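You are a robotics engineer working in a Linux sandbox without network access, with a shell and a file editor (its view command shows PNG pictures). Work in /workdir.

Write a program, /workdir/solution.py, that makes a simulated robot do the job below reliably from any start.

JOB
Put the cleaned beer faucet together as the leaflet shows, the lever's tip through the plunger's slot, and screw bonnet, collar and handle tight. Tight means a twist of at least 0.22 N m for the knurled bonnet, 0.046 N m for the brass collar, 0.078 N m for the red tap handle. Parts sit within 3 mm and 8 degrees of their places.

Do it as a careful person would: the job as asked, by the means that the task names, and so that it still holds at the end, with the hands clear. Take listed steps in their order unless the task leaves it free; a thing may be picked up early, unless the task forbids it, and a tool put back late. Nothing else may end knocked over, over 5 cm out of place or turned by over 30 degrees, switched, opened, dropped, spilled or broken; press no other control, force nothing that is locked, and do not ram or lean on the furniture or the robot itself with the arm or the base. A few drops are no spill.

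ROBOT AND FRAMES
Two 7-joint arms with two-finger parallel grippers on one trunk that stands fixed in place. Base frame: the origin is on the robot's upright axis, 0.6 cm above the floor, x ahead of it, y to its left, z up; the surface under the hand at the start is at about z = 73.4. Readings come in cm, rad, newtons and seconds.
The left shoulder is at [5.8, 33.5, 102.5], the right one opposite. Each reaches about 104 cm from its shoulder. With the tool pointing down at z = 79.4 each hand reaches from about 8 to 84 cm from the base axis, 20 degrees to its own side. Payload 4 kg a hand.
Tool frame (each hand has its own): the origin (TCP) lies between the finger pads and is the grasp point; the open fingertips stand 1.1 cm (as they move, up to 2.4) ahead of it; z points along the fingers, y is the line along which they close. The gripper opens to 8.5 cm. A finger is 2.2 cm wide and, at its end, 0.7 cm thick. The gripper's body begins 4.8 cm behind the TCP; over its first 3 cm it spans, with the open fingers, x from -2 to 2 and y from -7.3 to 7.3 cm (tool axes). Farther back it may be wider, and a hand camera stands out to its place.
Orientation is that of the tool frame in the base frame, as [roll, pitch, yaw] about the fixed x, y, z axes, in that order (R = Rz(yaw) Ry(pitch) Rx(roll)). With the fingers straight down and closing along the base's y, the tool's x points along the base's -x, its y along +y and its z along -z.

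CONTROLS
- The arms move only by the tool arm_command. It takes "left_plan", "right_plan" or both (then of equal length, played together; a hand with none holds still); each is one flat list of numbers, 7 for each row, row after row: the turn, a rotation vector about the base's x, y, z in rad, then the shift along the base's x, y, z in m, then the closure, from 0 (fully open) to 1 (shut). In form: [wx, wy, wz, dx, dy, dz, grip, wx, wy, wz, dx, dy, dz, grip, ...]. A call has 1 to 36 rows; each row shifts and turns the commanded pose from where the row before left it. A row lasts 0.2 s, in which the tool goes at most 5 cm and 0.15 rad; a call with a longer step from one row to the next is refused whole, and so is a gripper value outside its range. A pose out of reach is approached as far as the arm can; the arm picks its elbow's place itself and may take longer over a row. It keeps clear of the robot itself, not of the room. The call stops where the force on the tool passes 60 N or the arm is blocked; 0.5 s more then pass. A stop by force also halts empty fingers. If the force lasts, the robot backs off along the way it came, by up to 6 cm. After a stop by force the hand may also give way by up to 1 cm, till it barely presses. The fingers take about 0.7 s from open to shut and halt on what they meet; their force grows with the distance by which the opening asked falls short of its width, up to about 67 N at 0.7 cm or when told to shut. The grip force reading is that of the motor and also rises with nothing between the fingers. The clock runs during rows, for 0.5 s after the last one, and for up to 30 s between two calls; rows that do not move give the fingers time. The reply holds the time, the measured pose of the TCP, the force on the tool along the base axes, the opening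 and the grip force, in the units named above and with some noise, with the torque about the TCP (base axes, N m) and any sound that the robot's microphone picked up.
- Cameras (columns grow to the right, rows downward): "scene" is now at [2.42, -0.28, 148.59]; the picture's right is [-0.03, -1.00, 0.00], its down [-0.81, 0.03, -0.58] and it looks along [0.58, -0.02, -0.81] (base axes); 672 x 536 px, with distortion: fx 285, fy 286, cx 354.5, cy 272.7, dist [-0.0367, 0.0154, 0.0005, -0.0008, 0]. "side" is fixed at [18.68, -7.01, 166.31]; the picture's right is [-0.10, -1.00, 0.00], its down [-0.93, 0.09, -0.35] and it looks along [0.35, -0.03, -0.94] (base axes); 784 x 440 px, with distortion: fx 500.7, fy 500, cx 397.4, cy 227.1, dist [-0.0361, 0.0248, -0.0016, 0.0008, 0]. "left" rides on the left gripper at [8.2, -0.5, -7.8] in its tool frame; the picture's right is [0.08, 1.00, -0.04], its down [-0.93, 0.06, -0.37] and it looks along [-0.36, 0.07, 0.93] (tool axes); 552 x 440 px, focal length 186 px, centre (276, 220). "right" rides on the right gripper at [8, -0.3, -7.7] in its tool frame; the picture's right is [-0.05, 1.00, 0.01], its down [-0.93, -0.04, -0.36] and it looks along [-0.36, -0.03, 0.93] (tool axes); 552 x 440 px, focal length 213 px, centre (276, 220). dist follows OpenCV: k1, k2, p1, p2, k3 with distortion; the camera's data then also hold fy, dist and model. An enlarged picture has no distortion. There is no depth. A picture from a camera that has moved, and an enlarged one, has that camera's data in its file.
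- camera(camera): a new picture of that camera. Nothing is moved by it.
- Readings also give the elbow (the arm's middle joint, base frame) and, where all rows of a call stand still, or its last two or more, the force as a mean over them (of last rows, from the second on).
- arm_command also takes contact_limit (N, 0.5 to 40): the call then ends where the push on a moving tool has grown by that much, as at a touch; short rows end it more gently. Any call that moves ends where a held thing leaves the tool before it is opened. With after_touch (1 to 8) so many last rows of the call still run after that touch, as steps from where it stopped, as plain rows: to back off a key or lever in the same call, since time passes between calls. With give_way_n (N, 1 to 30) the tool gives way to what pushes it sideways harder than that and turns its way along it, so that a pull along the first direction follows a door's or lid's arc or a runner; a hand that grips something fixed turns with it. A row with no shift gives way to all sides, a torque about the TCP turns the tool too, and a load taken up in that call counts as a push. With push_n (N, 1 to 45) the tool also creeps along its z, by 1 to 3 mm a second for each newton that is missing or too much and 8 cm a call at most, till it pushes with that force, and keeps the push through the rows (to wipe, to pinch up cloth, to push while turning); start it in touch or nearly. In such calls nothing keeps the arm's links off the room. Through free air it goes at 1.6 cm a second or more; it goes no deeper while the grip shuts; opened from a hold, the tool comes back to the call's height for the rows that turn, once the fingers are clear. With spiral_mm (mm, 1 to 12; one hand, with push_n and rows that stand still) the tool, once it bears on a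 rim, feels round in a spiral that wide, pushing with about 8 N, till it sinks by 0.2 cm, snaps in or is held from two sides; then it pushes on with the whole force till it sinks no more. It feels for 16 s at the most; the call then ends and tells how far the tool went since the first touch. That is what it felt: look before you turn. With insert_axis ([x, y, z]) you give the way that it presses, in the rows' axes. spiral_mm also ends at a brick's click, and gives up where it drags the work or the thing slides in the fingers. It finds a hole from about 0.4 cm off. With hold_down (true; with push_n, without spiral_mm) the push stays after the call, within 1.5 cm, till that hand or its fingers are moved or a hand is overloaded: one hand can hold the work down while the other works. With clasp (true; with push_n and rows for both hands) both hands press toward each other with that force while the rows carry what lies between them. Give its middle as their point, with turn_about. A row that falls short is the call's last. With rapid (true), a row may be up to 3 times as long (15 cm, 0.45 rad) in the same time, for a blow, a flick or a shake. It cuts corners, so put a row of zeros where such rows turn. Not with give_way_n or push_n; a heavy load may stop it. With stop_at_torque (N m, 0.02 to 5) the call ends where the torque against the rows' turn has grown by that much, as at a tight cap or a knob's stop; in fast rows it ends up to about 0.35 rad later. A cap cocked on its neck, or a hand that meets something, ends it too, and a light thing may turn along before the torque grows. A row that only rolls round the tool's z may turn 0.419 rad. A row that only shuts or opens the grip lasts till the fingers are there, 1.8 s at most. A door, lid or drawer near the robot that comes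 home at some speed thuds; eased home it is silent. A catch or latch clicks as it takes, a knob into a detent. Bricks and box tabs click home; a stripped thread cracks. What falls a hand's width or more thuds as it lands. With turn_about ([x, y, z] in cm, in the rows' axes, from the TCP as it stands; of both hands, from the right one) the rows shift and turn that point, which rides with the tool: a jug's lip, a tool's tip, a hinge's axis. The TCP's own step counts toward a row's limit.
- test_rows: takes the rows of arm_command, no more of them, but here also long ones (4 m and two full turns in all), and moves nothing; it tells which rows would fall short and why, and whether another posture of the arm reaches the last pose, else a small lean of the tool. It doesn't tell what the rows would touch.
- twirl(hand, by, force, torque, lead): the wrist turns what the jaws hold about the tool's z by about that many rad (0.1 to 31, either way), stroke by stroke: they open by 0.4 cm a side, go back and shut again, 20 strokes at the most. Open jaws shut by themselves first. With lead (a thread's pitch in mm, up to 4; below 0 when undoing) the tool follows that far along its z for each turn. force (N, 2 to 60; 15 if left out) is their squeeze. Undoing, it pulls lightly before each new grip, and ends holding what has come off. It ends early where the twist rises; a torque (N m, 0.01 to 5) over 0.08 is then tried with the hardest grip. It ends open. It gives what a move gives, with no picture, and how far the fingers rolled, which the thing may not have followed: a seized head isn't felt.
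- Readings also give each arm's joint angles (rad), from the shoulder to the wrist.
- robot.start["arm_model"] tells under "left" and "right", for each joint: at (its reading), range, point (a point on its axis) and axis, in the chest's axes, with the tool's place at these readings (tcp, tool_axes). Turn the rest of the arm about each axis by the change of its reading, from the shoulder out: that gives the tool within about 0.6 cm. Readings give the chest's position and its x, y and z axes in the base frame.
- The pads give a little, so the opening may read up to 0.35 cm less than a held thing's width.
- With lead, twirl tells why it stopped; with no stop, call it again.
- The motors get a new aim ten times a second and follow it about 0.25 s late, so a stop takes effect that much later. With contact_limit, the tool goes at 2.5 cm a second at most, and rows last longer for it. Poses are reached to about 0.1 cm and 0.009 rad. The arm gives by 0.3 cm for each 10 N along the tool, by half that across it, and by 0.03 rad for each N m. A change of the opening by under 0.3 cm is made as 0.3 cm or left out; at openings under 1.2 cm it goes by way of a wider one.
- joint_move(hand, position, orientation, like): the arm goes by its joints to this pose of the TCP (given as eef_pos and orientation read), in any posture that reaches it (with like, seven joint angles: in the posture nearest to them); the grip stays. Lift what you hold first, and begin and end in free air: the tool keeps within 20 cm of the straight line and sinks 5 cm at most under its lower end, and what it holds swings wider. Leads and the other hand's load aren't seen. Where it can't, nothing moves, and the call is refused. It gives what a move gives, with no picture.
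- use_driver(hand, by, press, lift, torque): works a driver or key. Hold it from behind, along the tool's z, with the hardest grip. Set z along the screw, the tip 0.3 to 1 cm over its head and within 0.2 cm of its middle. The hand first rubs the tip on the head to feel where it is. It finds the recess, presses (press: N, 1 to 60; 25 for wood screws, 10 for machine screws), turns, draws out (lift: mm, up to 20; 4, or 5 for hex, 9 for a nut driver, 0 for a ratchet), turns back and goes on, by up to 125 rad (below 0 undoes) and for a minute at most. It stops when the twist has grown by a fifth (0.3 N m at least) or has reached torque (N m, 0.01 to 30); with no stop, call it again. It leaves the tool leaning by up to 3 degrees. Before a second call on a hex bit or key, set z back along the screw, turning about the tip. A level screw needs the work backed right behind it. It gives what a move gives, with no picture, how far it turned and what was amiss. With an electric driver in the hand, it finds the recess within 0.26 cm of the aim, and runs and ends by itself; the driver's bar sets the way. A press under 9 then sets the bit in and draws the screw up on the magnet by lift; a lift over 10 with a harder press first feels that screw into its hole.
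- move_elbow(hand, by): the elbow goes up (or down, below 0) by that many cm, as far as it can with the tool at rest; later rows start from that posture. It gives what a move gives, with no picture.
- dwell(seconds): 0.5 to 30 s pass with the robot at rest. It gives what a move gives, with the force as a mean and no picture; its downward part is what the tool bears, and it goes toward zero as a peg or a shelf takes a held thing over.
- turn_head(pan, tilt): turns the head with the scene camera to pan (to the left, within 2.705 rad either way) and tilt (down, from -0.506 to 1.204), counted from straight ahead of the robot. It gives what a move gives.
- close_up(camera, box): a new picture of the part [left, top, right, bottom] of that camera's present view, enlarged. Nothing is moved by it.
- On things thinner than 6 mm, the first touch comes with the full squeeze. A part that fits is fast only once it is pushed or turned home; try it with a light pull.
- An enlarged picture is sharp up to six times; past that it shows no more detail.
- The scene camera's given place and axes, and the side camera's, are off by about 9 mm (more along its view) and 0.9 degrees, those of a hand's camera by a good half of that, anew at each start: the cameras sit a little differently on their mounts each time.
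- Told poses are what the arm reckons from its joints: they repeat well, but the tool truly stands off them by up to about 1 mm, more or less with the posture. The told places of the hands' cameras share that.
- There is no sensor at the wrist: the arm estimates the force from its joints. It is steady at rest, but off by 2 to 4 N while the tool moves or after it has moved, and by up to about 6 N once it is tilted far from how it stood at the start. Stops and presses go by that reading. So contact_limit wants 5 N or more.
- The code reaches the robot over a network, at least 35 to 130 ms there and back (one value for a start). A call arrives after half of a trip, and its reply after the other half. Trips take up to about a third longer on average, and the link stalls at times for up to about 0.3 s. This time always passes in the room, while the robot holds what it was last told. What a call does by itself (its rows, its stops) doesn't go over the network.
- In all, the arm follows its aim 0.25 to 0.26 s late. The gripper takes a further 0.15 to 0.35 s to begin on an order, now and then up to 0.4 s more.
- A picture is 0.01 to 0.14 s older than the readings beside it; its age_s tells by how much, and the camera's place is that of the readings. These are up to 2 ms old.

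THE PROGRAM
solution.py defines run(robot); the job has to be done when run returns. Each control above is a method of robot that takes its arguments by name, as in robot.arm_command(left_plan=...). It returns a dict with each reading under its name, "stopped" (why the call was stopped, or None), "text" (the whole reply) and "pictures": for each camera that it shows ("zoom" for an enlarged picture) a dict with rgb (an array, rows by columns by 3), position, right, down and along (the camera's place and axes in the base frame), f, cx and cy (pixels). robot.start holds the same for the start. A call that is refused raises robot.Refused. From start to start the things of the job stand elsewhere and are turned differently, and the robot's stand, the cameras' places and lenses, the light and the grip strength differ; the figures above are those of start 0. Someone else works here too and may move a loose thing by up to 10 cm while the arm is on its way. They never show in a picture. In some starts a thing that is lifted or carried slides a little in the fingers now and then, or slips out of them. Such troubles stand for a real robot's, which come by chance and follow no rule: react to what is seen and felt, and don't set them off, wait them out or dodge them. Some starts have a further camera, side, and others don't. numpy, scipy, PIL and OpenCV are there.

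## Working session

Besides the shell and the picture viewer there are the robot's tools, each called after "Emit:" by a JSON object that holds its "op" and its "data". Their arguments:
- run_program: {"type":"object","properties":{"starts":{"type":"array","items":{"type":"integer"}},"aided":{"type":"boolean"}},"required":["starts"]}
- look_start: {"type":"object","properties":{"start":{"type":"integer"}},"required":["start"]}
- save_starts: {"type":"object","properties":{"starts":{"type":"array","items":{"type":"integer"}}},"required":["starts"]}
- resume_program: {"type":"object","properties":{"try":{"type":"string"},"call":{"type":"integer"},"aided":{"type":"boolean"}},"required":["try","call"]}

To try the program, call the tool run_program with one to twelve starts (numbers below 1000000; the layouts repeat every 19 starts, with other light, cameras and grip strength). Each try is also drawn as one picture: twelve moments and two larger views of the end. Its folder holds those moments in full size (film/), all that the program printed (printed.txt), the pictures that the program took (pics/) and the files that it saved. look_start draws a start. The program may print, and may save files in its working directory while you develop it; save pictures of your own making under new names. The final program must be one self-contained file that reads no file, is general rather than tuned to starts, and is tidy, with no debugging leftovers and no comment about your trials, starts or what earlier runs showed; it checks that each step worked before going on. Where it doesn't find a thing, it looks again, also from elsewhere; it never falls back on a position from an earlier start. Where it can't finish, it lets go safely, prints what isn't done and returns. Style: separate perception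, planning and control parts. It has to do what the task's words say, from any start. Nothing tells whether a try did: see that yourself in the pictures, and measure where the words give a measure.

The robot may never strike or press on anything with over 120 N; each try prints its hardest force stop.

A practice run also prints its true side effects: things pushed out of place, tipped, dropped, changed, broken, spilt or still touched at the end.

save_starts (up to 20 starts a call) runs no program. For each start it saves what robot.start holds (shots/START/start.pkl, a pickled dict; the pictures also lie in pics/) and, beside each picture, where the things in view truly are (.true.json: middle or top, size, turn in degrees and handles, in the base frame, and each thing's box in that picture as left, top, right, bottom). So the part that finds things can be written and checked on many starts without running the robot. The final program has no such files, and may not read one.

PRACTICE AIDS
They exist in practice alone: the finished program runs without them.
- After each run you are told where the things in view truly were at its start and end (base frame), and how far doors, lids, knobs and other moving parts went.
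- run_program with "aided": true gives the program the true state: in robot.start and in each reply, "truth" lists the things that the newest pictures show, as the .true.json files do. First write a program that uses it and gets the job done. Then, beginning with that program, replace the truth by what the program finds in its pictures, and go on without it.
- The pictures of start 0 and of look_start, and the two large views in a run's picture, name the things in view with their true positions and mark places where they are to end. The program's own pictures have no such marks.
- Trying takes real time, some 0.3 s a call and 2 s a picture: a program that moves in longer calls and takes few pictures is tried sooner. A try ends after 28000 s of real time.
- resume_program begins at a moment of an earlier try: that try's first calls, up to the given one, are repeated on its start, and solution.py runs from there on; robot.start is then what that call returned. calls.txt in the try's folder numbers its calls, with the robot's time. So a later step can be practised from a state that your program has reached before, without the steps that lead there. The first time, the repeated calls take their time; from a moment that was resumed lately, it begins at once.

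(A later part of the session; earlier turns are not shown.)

```bash
cd /workdir; ls -R runs/003_start0; cat runs/003_start0/calls.txt; head -c 3000 runs/003_start0/printed.txt
```

```text
runs/003_start0:
calls.txt
film
film.png
pics
printed.txt
solution.py

runs/003_start0/film:
00_0s.png
01_0s.png
02_0s.png
03_0s.png
04_0s.png
05_0s.png
06_1s.png
07_1s.png
08_1s.png
09_1s.png
10_1s.png
11_1s.png

runs/003_start0/pics:
000_left.json
000_left.png
000_right.json
000_right.png
000_scene.json
000_scene.png
000_side.json
000_side.png
001_zoom.json
001_zoom.png
002_zoom.json
002_zoom.png
003_zoom.json
003_zoom.png
004_zoom.json
004_zoom.png
005_zoom.json
005_zoom.png
006_zoom.json
006_zoom.png
007_zoom.json
007_zoom.png
008_zoom.json
008_zoom.png
009_zoom.json
009_zoom.png
010_zoom.json
010_zoom.png
011_zoom.json
011_zoom.png
1 0.1 s close_up
2 0.1 s close_up
3 0.2 s close_up
4 0.3 s close_up
5 0.3 s close_up
6 0.4 s close_up
7 0.5 s close_up
8 0.5 s close_up
9 0.6 s close_up
10 0.6 s close_up
11 0.7 s close_up
4.25 times; it has an f, cx and cy of its own {'position': array([  2.42,  -0.28, 148.59]), 'right': array([-0.0348, -0.9994,  0.    ]), 'down': array([-0.8116,  0.0283, -0.5835]), 'along': array([ 0.5831, -0.0203, -0.8121]), 'f': 1212.6, 'cx': 376.5, 'cy': 633.6, 'age_s': 0.021, 'rgb': (538, 672, 3)}
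8.13 times; it has an f, cx and cy of its own {'position': array([  2.42,  -0.28, 148.59]), 'right': array([-0.0348, -0.9994,  0.    ]), 'down': array([-0.8116,  0.0283, -0.5835]), 'along': array([ 0.5831, -0.0203, -0.8121]), 'f': 2316.4, 'cx': 701.0, 'cy': 1168.6, 'age_s': 0.024, 'rgb': (538, 672, 3)}
8.13 times; it has an f, cx and cy of its own {'position': array([  2.42,  -0.28, 148.59]), 'right': array([-0.0348, -0.9994,  0.    ]), 'down': array([-0.8116,  0.0283, -0.5835]), 'along': array([ 0.5831, -0.0203, -0.8121]), 'f': 2316.4, 'cx': 125.7, 'cy': 1168.6, 'age_s': 0.051, 'rgb': (538, 672, 3)}
8.22 times; it has an f, cx and cy of its own {'position': array([  2.42,  -0.28, 148.59]), 'right': array([-0.0348, -0.9994,  0.    ]), 'down': array([-0.8116,  0.0283, -0.5835]), 'along': array([ 0.5831, -0.0203, -0.8121]), 'f': 2343.8, 'cx': 662.3, 'cy': 723.3, 'age_s': 0.044, 'rgb': (538, 672, 3)}
8.22 times; it has an f, cx and cy of its own {'position': array([  2.42,  -0.28, 148.59]), 'right': array([-0.0348, -0.9994,  0.    ]), 'down': array([-0.8116,  0.0283, -0.5835]), 'along': array([ 0.5831, -0.0203, -0.8121]), 'f': 2343.8, 'cx': 124.3, 'cy': 806.0, 'age_s': 0.038, 'rgb': (538, 672, 3)}
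9.56 times; it has an f, cx and cy of its own {'position': array([  2.42,  -0.28, 148.59]), 'right': array([-0.0348, -0.9994,  0.    ]), 'down': array([-0.8116,  0.0283, -0.5835]), 'along': array([ 0.5831, -0.0203, -0.8121]), 'f': 2725.6, 'cx': -5.1, 'cy': 361.5, 'age_s': 0.032, 'rgb': (538, 672, 3)}
14.73 times; it has an f, cx and cy of its own {'position': array([  2.42,  -0.28, 148.59]), 'right': array([-0.0348, -0.9994,  0.    ]), 'down': array([-0.8116,  0.0283, -0.5835]), 'along': array([ 0.5831, -0.0203, -0.8121]), 'f': 4198.8, 'cx': -1041.6, 'cy': 412.3, 'age_s': 0.035, 'rgb': (538, 672, 3)}
8.37 times; it has an f, cx and cy of its own {'position': array([  2.42,  -0.28, 148.59]), 'right': array([-0.0348, -0.9994,  0.    ]), 'down': array([-0.8116,  0.0283, -0.5835]), 'along': array([ 0.5831, -0.0203, -0.8121]), 'f': 2384.6, 'cx': 709.3, 'cy': 107.3, 'age_s': 0.029, 'rgb': (538, 672, 3)}
{'stopped': None, 'text': '6.00 times; it has an f, cx and cy of its own', '6.00 times; it has an f, cx and cy of its own': '', 'truth': [{'name': 'valve plunger', 'centre': [59.7, -33.6, 75.8], 'size': [6.3, 1.9, 1.9], 'yaw': -103.0, 'tilt': 0, 'foot_top_z': [74.8, 76.7]}, {'name': 'ball lever', 'centre': [54.0, 7.2, 77.5], 'size': [1.4, 1.4, 6.4], 'yaw': -69.0, 'tilt': 0, 'foot_top_z': [74.3, 80.7]}, {'name': 'black ball washer', 'centre': [48.8, 5.1, 75.4], 'size': [1.8, 1.9, 0.5], 'yaw': -57.0, 'tilt': 0, 'foot_top_z': [75.1, 75.6]}, {'name': 'blue friction wash
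```

View /workdir/runs/003_start0/pics/001_zoom.png

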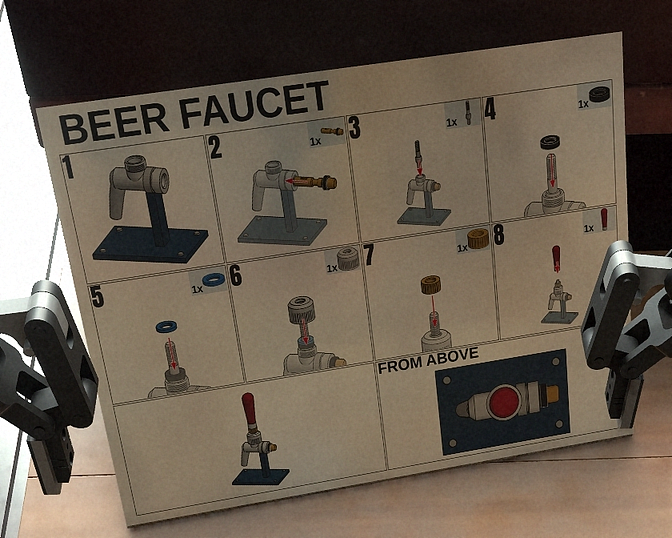

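View /workdir/runs/003_start0/pics/006_zoom.png

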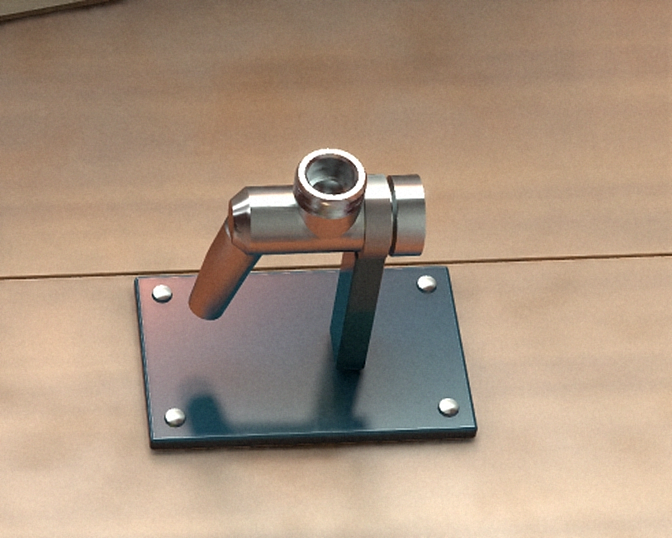

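View /workdir/runs/003_start0/pics/008_zoom.png

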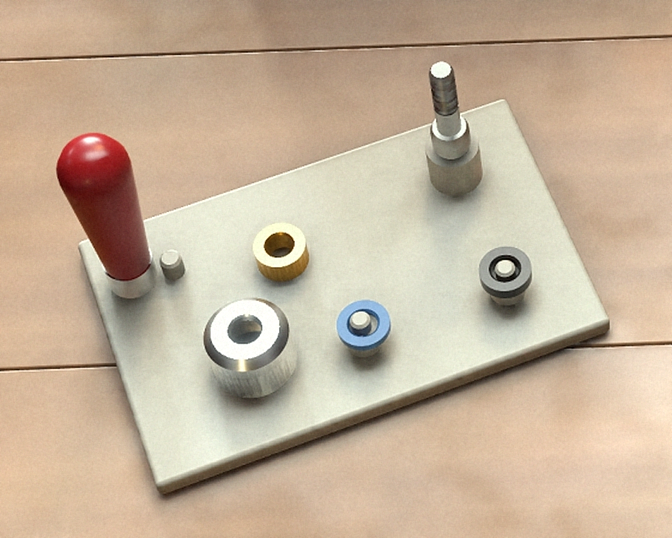

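View /workdir/runs/003_start0/pics/010_zoom.png

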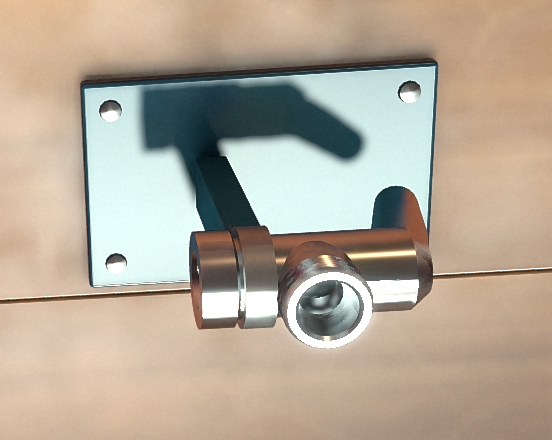

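View /workdir/runs/003_start0/pics/011_zoom.png

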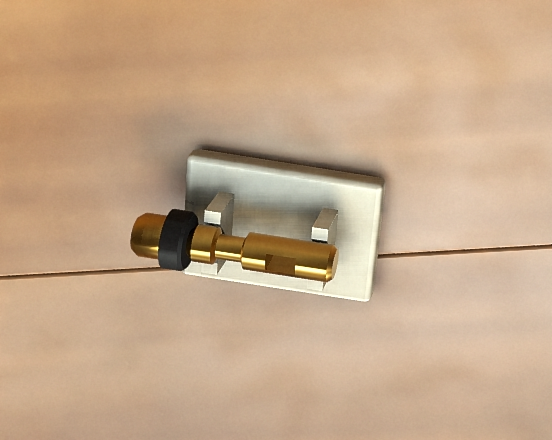

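View /workdir/runs/003_start0/film.png

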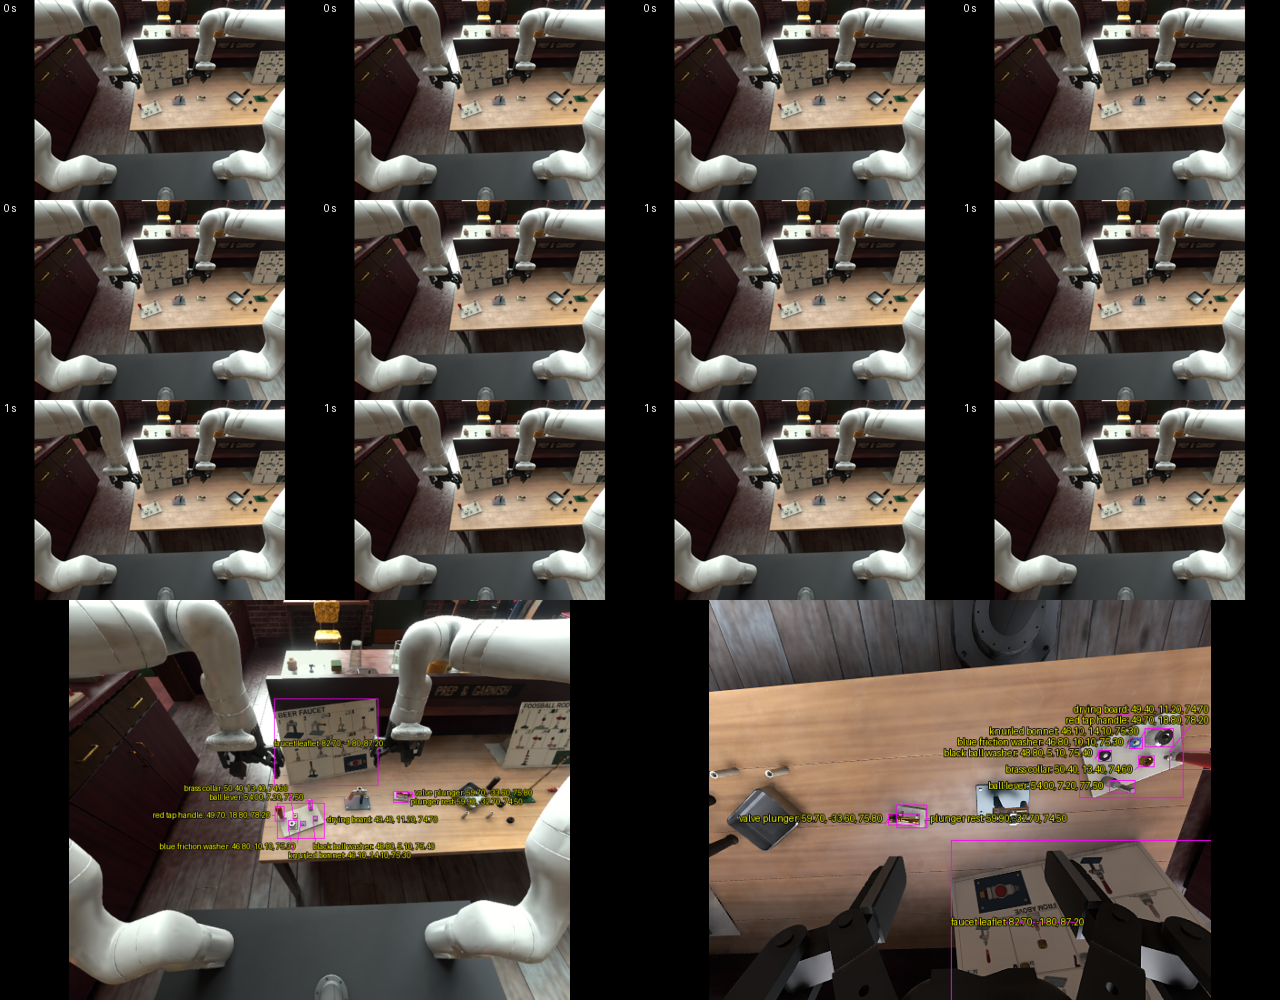

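```bash
cd /workdir; mkdir -p tmp; python3 -c "
from PIL import Image
import numpy as np, pickle
ims=[Image.open(f'runs/003_start0/pics/00{i}_zoom.png') for i in (2,3,4,5)]
W=Image.new('RGB',(1344,1076))
for i,m in enumerate(ims): W.paste(m,(672*(i%2),538*(i//2)))
W.save('tmp/leaf.png')
for k in range(2):
  W=Image.new('RGB',(672*3,400*4))
  for j,s in enumerate(range(k*10,k*10+10)):
    st=pickle.load(open(f'shots/{s}/start.pkl','rb'))
    W.paste(Image.fromarray(st['pictures']['scene']['rgb'][40:440]),(672*(j%3),400*(j//3)))
  W.save(f'tmp/all{k}.png')
"; cat layouts.txt | tail -n +66
```

```text
   black ball washer      [48.5, 6.5, 76.9] [1.9, 2.0, 0.5] -96.0 0 [76.6, 77.2] 
   blue friction washer   [50.4, 1.0, 76.8] [1.9, 2.0, 0.3] 123.0 0 [76.6, 77.0] 
   brass collar           [52.2, 8.5, 76.1] [1.9, 2.0, 1.1] 99.0 0 [75.6, 76.6] 
   drying board           [51.3, 7.3, 76.2] [17.9, 11.6, 2.8] -71.0 0 [74.7, 77.6] 
   knurled bonnet         [45.7, 10.0, 76.8] [3.1, 3.2, 2.4] 155.0 0 [75.6, 77.9] 
   plunger rest           [59.1, -26.6, 76.0] [6.7, 4.6, 2.4] -59.0 0 [74.7, 77.2] 
   red tap handle         [51.8, 16.3, 79.9] [2.6, 2.6, 8.5] 180.0 0 [75.6, 84.1] 
   valve plunger          [59.6, -27.4, 77.3] [6.6, 2.0, 2.0] -59.0 0 [76.3, 78.3] 
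START 7 ['scene', 'right', 'left', 'side'] [46.69, 27.83, 109.61] [50.05, -21.21, 103.05] [-0.23, 1.077] [335, 176, 207, 507]
   ball lever             [61.7, 10.9, 78.9] [1.3, 1.3, 6.0] -75.0 0 [75.9, 81.9] 
   black ball washer      [56.8, 9.5, 76.9] [1.7, 1.8, 0.5] 108.0 0 [76.6, 77.1] 
   blue friction washer   [55.5, 14.6, 76.8] [1.7, 1.8, 0.3] -74.0 0 [76.6, 76.9] 
   brass collar           [61.1, 13.8, 76.2] [1.7, 1.8, 0.9] -28.0 0 [75.7, 76.6] 
   drying board           [57.9, 15.2, 76.2] [15.9, 10.3, 2.5] -75.0 0 [75.0, 77.5] 
   knurled bonnet         [53.3, 18.7, 76.8] [2.8, 2.8, 2.1] 72.0 0 [75.7, 77.8] 
   plunger rest           [50.2, -25.0, 76.0] [6.0, 4.1, 2.1] -94.0 0 [75.0, 77.1] 
   red tap handle         [60.0, 22.5, 79.5] [2.3, 2.3, 7.6] 4.0 0 [75.7, 83.3] 
   scrap tray             [54.1, -52.7, 76.4] [12.2, 9.5, 2.8] -68.0 0 [75.0, 77.7] 
   valve plunger          [50.1, -25.9, 77.2] [5.9, 1.8, 1.8] -94.0 0 [76.4, 78.1] 
   white spacer           [46.1, -44.3, 76.7] [1.4, 1.5, 3.5] -64.0 0 [75.0, 78.5] 
START 8 ['scene', 'right', 'left', 'side'] [49.46, 47.86, 107.69] [37.47, -3.27, 108.17] [0.18, 0.85] [358, 216, 176, 576]
   ball lever             [61.5, 29.1, 78.2] [1.5, 1.5, 6.7] -60.0 0 [74.8, 81.5] 
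   black ball washer      [54.6, 27.5, 75.9] [1.9, 2.0, 0.5] -101.0 0 [75.7, 76.2] 
   blue friction washer   [54.0, 33.3, 75.8] [1.9, 2.0, 0.3] 127.0 0 [75.7, 76.0] 
   brass collar           [60.2, 34.9, 75.1] [1.9, 2.0, 1.0] 128.0 0 [74.6, 75.7] 
   drying board           [56.7, 33.6, 75.2] [17.8, 11.5, 2.8] -81.0 0 [73.8, 76.6] 
   knurled bonnet         [52.9, 40.3, 75.8] [3.1, 3.2, 2.3] -177.0 0 [74.6, 77.0] 
   red tap handle         [57.5, 38.3, 78.9] [2.6, 2.6, 8.5] 166.0 0 [74.6, 83.1] 
   valve plunger          [78.0, -14.0, 76.3] [6.6, 2.0, 2.0] -100.0 0 [75.4, 77.3] 
START 9 ['scene', 'right', 'left', 'side'] [46.12, 28.65, 103.01] [52.92, -12.38, 102.74] [0.222, 1.052] [334, 197, 178, 448]
   ball lever             [57.3, 15.0, 78.9] [1.5, 1.5, 6.8] -124.0 0 [75.5, 82.3] 
   black ball washer      [52.4, 18.2, 76.6] [1.9, 2.0, 0.5] -123.0 0 [76.3, 76.9] 
   blue friction washer   [55.6, 23.2, 76.5] [1.9, 2.0, 0.3] -128.0 0 [76.3, 76.7] 
   brass collar           [58.5, 20.8, 75.8] [1.9, 2.0, 1.1] 124.0 0 [75.3, 76.3] 
   drying board           [58.1, 21.5, 75.9] [18.0, 11.6, 2.9] -124.0 0 [74.4, 77.3] 
   faucet leaflet         [93.0, -5.6, 87.5] [41.2, 18.9, 26.0] -103.0 0 [74.4, 100.5] 
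   knurled bonnet         [57.7, 26.3, 76.5] [3.1, 3.2, 2.4] 64.0 0 [75.3, 77.6] 
   plunger rest           [52.6, -15.7, 75.7] [6.8, 4.7, 2.4] -44.0 0 [74.4, 76.9] 
   red tap handle         [62.8, 22.6, 79.6] [2.6, 2.6, 8.6] -134.0 0 [75.3, 83.9] 
   valve plunger          [53.3, -16.4, 77.0] [6.7, 2.0, 2.0] -44.0 0 [76.0, 78.0] 
   white spacer           [43.5, -45.6, 76.2] [1.4, 1.5, 3.5] -84.0 0 [74.4, 77.9] 
START 10 ['scene', 'right', 'left', 'side'] [51.31, 36.0, 102.68] [44.71, -10.71, 112.59] [0.209, 0.74] [337, 213, 197, 464]
   ball lever             [60.3, 22.6, 78.0] [1.3, 1.3, 6.0] -79.0 0 [75.0, 81.0] 
   black ball washer      [54.1, 26.6, 76.0] [1.7, 1.8, 0.5] -79.0 0 [75.8, 76.2] 
   blue friction washer   [55.2, 21.8, 75.9] [1.7, 1.8, 0.3] -84.0 0 [75.8, 76.1] 
   brass collar           [60.6, 25.6, 75.3] [1.7, 1.8, 0.9] 105.0 0 [74.8, 75.8] 
   drying board           [56.7, 27.2, 75.4] [15.8, 10.2, 2.5] -79.0 0 [74.1, 76.6] 
   knurled bonnet         [52.3, 31.9, 75.9] [2.8, 2.8, 2.1] 152.0 0 [74.8, 76.9] 
   plunger rest           [56.0, -18.7, 75.2] [6.0, 4.1, 2.1] -103.0 0 [74.1, 76.2] 
   red tap handle         [59.6, 32.7, 78.6] [2.3, 2.3, 7.5] 99.0 0 [74.8, 82.4] 
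   valve plunger          [55.8, -19.6, 76.4] [5.9, 1.8, 1.8] -103.0 0 [75.5, 77.3] 
START 11 ['scene', 'right', 'left', 'side'] [42.39, 17.91, 112.73] [51.42, -17.58, 103.8] [-0.127, 0.82] [340, 208, 190, 464]
   ball lever             [74.7, 6.2, 78.8] [1.6, 1.6, 6.9] -73.0 0 [75.4, 82.3] 
   black ball washer      [68.8, 4.4, 76.5] [1.9, 2.0, 0.5] 106.0 0 [76.2, 76.8] 
   blue friction washer   [67.2, 10.2, 76.4] [1.9, 2.0, 0.3] -68.0 0 [76.2, 76.6] 
   brass collar           [71.7, 12.5, 75.7] [1.9, 2.0, 1.1] -123.0 0 [75.2, 76.2] 
   drying board           [70.1, 11.0, 75.8] [18.3, 11.8, 2.9] -73.0 0 [74.3, 77.2] 
   faucet leaflet         [89.7, -20.0, 87.1] [40.6, 18.6, 25.7] -110.0 0 [74.3, 100.0] 
   knurled bonnet         [66.0, 14.3, 76.4] [3.2, 3.3, 2.4] 160.0 0 [75.2, 77.6] 
   plunger rest           [56.2, -29.3, 75.5] [6.9, 4.7, 2.5] -109.0 0 [74.3, 76.8] 
   red tap handle         [70.9, 19.3, 79.5] [2.7, 2.7, 8.7] -166.0 0 [75.2, 83.9] 
   valve plunger          [55.9, -30.3, 76.9] [6.8, 2.0, 2.0] -109.0 0 [75.9, 78.0] 
START 12 ['scene', 'right', 'left', 'side'] [49.22, 23.03, 103.82] [51.63, -16.84, 103.94] [0.016, 0.887] [315, 185, 221, 577]
   ball lever             [64.3, 6.8, 77.7] [1.4, 1.4, 6.1] -111.0 0 [74.7, 80.8] 
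   black ball washer      [59.3, 8.9, 75.7] [1.7, 1.8, 0.5] 72.0 0 [75.5, 75.9] 
   blue friction washer   [61.1, 13.7, 75.6] [1.7, 1.8, 0.3] -100.0 0 [75.5, 75.8] 
   brass collar           [67.4, 11.8, 75.0] [1.7, 1.8, 0.9] 108.0 0 [74.5, 75.5] 
   drying board           [63.7, 12.7, 75.0] [16.1, 10.4, 2.6] -111.0 0 [73.8, 76.3] 
   knurled bonnet         [62.2, 19.6, 75.6] [2.8, 2.9, 2.1] -162.0 0 [74.5, 76.6] 
   plunger rest           [57.7, -25.5, 74.9] [6.1, 4.2, 2.2] -80.0 0 [73.8, 75.9] 
   red tap handle         [66.1, 15.1, 78.4] [2.4, 2.4, 7.7] 143.0 0 [74.5, 82.2] 
   valve plunger          [57.9, -26.4, 76.1] [6.0, 1.8, 1.8] -80.0 0 [75.2, 77.0] 
   white spacer           [44.0, -47.1, 75.5] [1.4, 1.5, 3.4] -85.0 0 [73.8, 77.2] 
START 13 ['scene', 'right', 'left', 'side'] [43.71, 32.33, 107.19] [37.08, -6.41, 112.77] [-0.059, 0.991] [273, 183, 202, 432]
   ball lever             [42.1, 13.1, 77.9] [1.5, 1.5, 6.7] -122.0 0 [74.6, 81.3] 
   black ball washer      [37.1, 16.3, 75.7] [1.9, 2.0, 0.5] -124.0 0 [75.4, 76.0] 
   blue friction washer   [40.0, 21.1, 75.6] [1.9, 2.0, 0.3] 84.0 0 [75.4, 75.8] 
   brass collar           [43.1, 15.9, 74.9] [1.9, 2.0, 1.0] 163.0 0 [74.4, 75.4] 
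   drying board           [42.6, 19.5, 75.0] [17.7, 11.4, 2.8] -122.0 0 [73.6, 76.4] 
   knurled bonnet         [44.1, 24.6, 75.6] [3.1, 3.2, 2.3] -36.0 0 [74.4, 76.7] 
   red tap handle         [48.1, 22.9, 78.6] [2.6, 2.6, 8.4] 113.0 0 [74.4, 82.8] 
   valve plunger          [59.0, -24.1, 76.1] [6.6, 2.0, 2.0] -54.0 0 [75.1, 77.1] 
START 14 ['scene', 'right', 'left', 'side'] [44.7, 11.09, 106.15] [46.35, -28.34, 105.05] [-0.386, 1.016] [356, 205, 177, 478]
   ball lever             [48.1, -3.2, 77.9] [1.5, 1.5, 6.6] -129.0 4 [74.5, 81.2] 
   black ball washer      [44.6, -0.7, 75.8] [1.9, 2.0, 0.5] -130.0 0 [75.6, 76.1] 
   blue friction washer   [48.6, 3.4, 75.7] [1.9, 2.0, 0.3] 50.0 0 [75.6, 75.9] 
   brass collar           [54.4, 1.4, 75.1] [1.9, 2.0, 1.0] -40.0 0 [74.5, 75.6] 
   drying board           [50.6, 1.4, 75.1] [17.6, 11.4, 2.8] -133.0 0 [73.7, 76.5] 
   knurled bonnet         [51.5, 6.3, 75.7] [3.1, 3.2, 2.3] 76.0 0 [74.5, 76.9] 
   plunger rest           [53.8, -36.9, 74.9] [6.6, 4.6, 2.4] -108.0 0 [73.7, 76.1] 
   red tap handle         [57.6, 5.2, 78.7] [2.6, 2.6, 8.4] 111.0 0 [74.5, 82.9] 
   valve plunger          [53.5, -37.8, 76.2] [6.5, 2.0, 2.0] -108.0 0 [75.3, 77.2] 
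START 15 ['scene', 'right', 'left', 'side'] [43.93, 13.55, 111.32] [40.15, -22.46, 110.08] [-0.075, 0.794] [326, 218, 198, 421]
   ball lever             [57.2, -1.1, 78.9] [1.4, 1.4, 6.4] -89.0 0 [75.7, 82.1] 
   black ball washer      [51.6, -1.2, 76.7] [1.8, 1.9, 0.5] -95.0 0 [76.5, 77.0] 
   blue friction washer   [51.6, 4.1, 76.6] [1.8, 1.9, 0.3] -93.0 0 [76.5, 76.8] 
   brass collar           [57.3, 3.0, 76.0] [1.8, 1.9, 1.0] -42.0 0 [75.5, 76.5] 
   drying board           [54.3, 4.3, 76.0] [16.9, 10.9, 2.7] -89.0 0 [74.7, 77.4] 
   knurled bonnet         [52.4, 9.6, 76.6] [2.9, 3.0, 2.2] 31.0 0 [75.5, 77.7] 
   plunger rest           [56.2, -38.8, 75.8] [6.4, 4.4, 2.3] -98.0 0 [74.7, 77.0] 
   red tap handle         [58.2, 9.8, 79.5] [2.5, 2.5, 8.1] 72.0 0 [75.5, 83.6] 
   valve plunger          [56.1, -39.7, 77.1] [6.3, 1.9, 1.9] -98.0 0 [76.2, 78.1] 
START 16 ['scene', 'right', 'left', 'side'] [45.11, 8.93, 104.85] [44.26, -31.53, 108.82] [-0.112, 0.843] [302, 209, 177, 599]
   ball lever             [73.1, -3.3, 78.4] [1.4, 1.4, 6.3] 7.0 0 [75.3, 81.6] 
   black ball washer      [67.9, -3.4, 76.5] [1.8, 1.9, 0.5] -69.0 0 [76.3, 76.8] 
   blue friction washer   [66.3, 1.6, 76.4] [1.8, 1.9, 0.3] -52.0 0 [76.3, 76.6] 
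   brass collar           [70.1, 3.8, 75.8] [1.8, 1.9, 1.0] -73.0 0 [75.3, 76.3] 
   drying board           [68.8, 2.5, 75.8] [16.8, 10.8, 2.7] -71.0 0 [74.5, 77.2] 
   knurled bonnet         [63.3, 6.9, 76.4] [2.9, 3.0, 2.2] 166.0 0 [75.3, 77.5] 
   plunger rest           [63.2, -37.0, 75.6] [6.3, 4.3, 2.3] -98.0 0 [74.5, 76.8] 
   red tap handle         [70.3, 9.8, 79.3] [2.5, 2.5, 8.0] -43.0 0 [75.3, 83.3] 
   valve plunger          [63.1, -37.9, 76.9] [6.2, 1.9, 1.9] -98.0 0 [76.0, 77.8] 
START 17 ['scene', 'right', 'left', 'side'] [44.81, 30.77, 105.68] [43.96, -13.31, 105.53] [-0.009, 0.963] [301, 209, 211, 402]
   ball lever             [54.6, 16.6, 78.4] [1.4, 1.4, 6.4] -58.0 0 [75.1, 81.6] 
   black ball washer      [49.9, 13.7, 76.2] [1.8, 1.9, 0.5] -44.0 0 [75.9, 76.4] 
   blue friction washer   [46.8, 18.2, 76.1] [1.8, 1.9, 0.3] -44.0 0 [75.9, 76.2] 
   brass collar           [50.8, 20.8, 75.4] [1.8, 1.9, 1.0] -24.0 0 [74.9, 75.9] 
   drying board           [49.3, 19.8, 75.5] [17.1, 11.1, 2.7] -58.0 0 [74.1, 76.8] 
   faucet leaflet         [81.1, -17.5, 88.2] [44.5, 20.4, 28.1] -93.0 0 [74.1, 102.2] 
   knurled bonnet         [43.3, 21.7, 76.1] [3.0, 3.1, 2.2] 73.0 0 [74.9, 77.2] 
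   plunger rest           [60.8, -24.3, 75.3] [6.4, 4.4, 2.3] -75.0 0 [74.1, 76.4] 
   red tap handle         [48.7, 26.0, 79.0] [2.5, 2.5, 8.2] 159.0 0 [74.9, 83.1] 
   valve plunger          [61.0, -25.2, 76.6] [6.3, 1.9, 1.9] -75.0 0 [75.6, 77.6] 
START 18 ['scene', 'right', 'left', 'side'] [47.67, 40.75, 106.47] [45.1, -8.94, 111.56] [0.23, 0.901] [278, 196, 196, 483]
   ball lever             [53.7, 24.9, 77.2] [1.4, 1.4, 6.2] -63.0 0 [74.1, 80.3] 
   black ball washer      [48.9, 22.6, 75.1] [1.8, 1.9, 0.5] -51.0 0 [74.8, 75.3] 
   blue friction washer   [46.3, 27.2, 75.0] [1.8, 1.9, 0.3] 105.0 0 [74.8, 75.1] 
   brass collar           [50.0, 30.2, 74.3] [1.8, 1.9, 1.0] -7.0 0 [73.9, 74.8] 
   drying board           [48.9, 28.5, 74.4] [16.6, 10.7, 2.6] -63.0 0 [73.1, 75.7] 
   knurled bonnet         [43.3, 32.7, 74.9] [2.9, 3.0, 2.2] -98.0 0 [73.9, 76.0] 
   plunger rest           [68.3, -15.3, 74.2] [6.2, 4.3, 2.2] -40.0 0 [73.1, 75.3] 
   red tap handle         [50.3, 34.8, 77.8] [2.4, 2.4, 7.9] 98.0 0 [73.9, 81.8] 
   valve plunger          [69.0, -15.9, 75.5] [6.1, 1.9, 1.9] -40.0 0 [74.5, 76.4] 
START 19 ['scene', 'right', 'left', 'side'] [49.04, 23.45, 102.72] [48.27, -25.12, 106.61] [-0.182, 0.962] [356, 192, 201, 516]
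   ball lever             [54.0, 7.2, 77.5] [1.4, 1.4, 6.4] -69.0 0 [74.3, 80.7] 
   black ball washer      [48.8, 5.1, 75.4] [1.8, 1.9, 0.5] -57.0 0 [75.1, 75.6] 
   blue friction washer   [46.8, 10.1, 75.3] [1.8, 1.9, 0.3] -64.0 0 [75.1, 75.4] 
   brass collar           [50.4, 13.4, 74.6] [1.8, 1.9, 1.0] 43.0 0 [74.1, 75.1] 
   drying board           [49.4, 11.2, 74.7] [16.9, 10.9, 2.7] -69.0 0 [73.3, 76.0] 
   knurled bonnet         [46.1, 14.1, 75.3] [2.9, 3.0, 2.2] -115.0 0 [74.1, 76.4] 
   plunger rest           [59.9, -32.7, 74.5] [6.4, 4.4, 2.3] -103.0 0 [73.3, 75.6] 
   red tap handle         [49.7, 18.8, 78.2] [2.5, 2.5, 8.0] 97.0 0 [74.1, 82.2] 
   valve plunger          [59.7, -33.6, 75.8] [6.3, 1.9, 1.9] -103.0 0 [74.8, 76.7] 
   white spacer           [48.6, -56.9, 75.2] [1.3, 1.4, 3.8] -56.0 0 [73.3, 77.1] 
```

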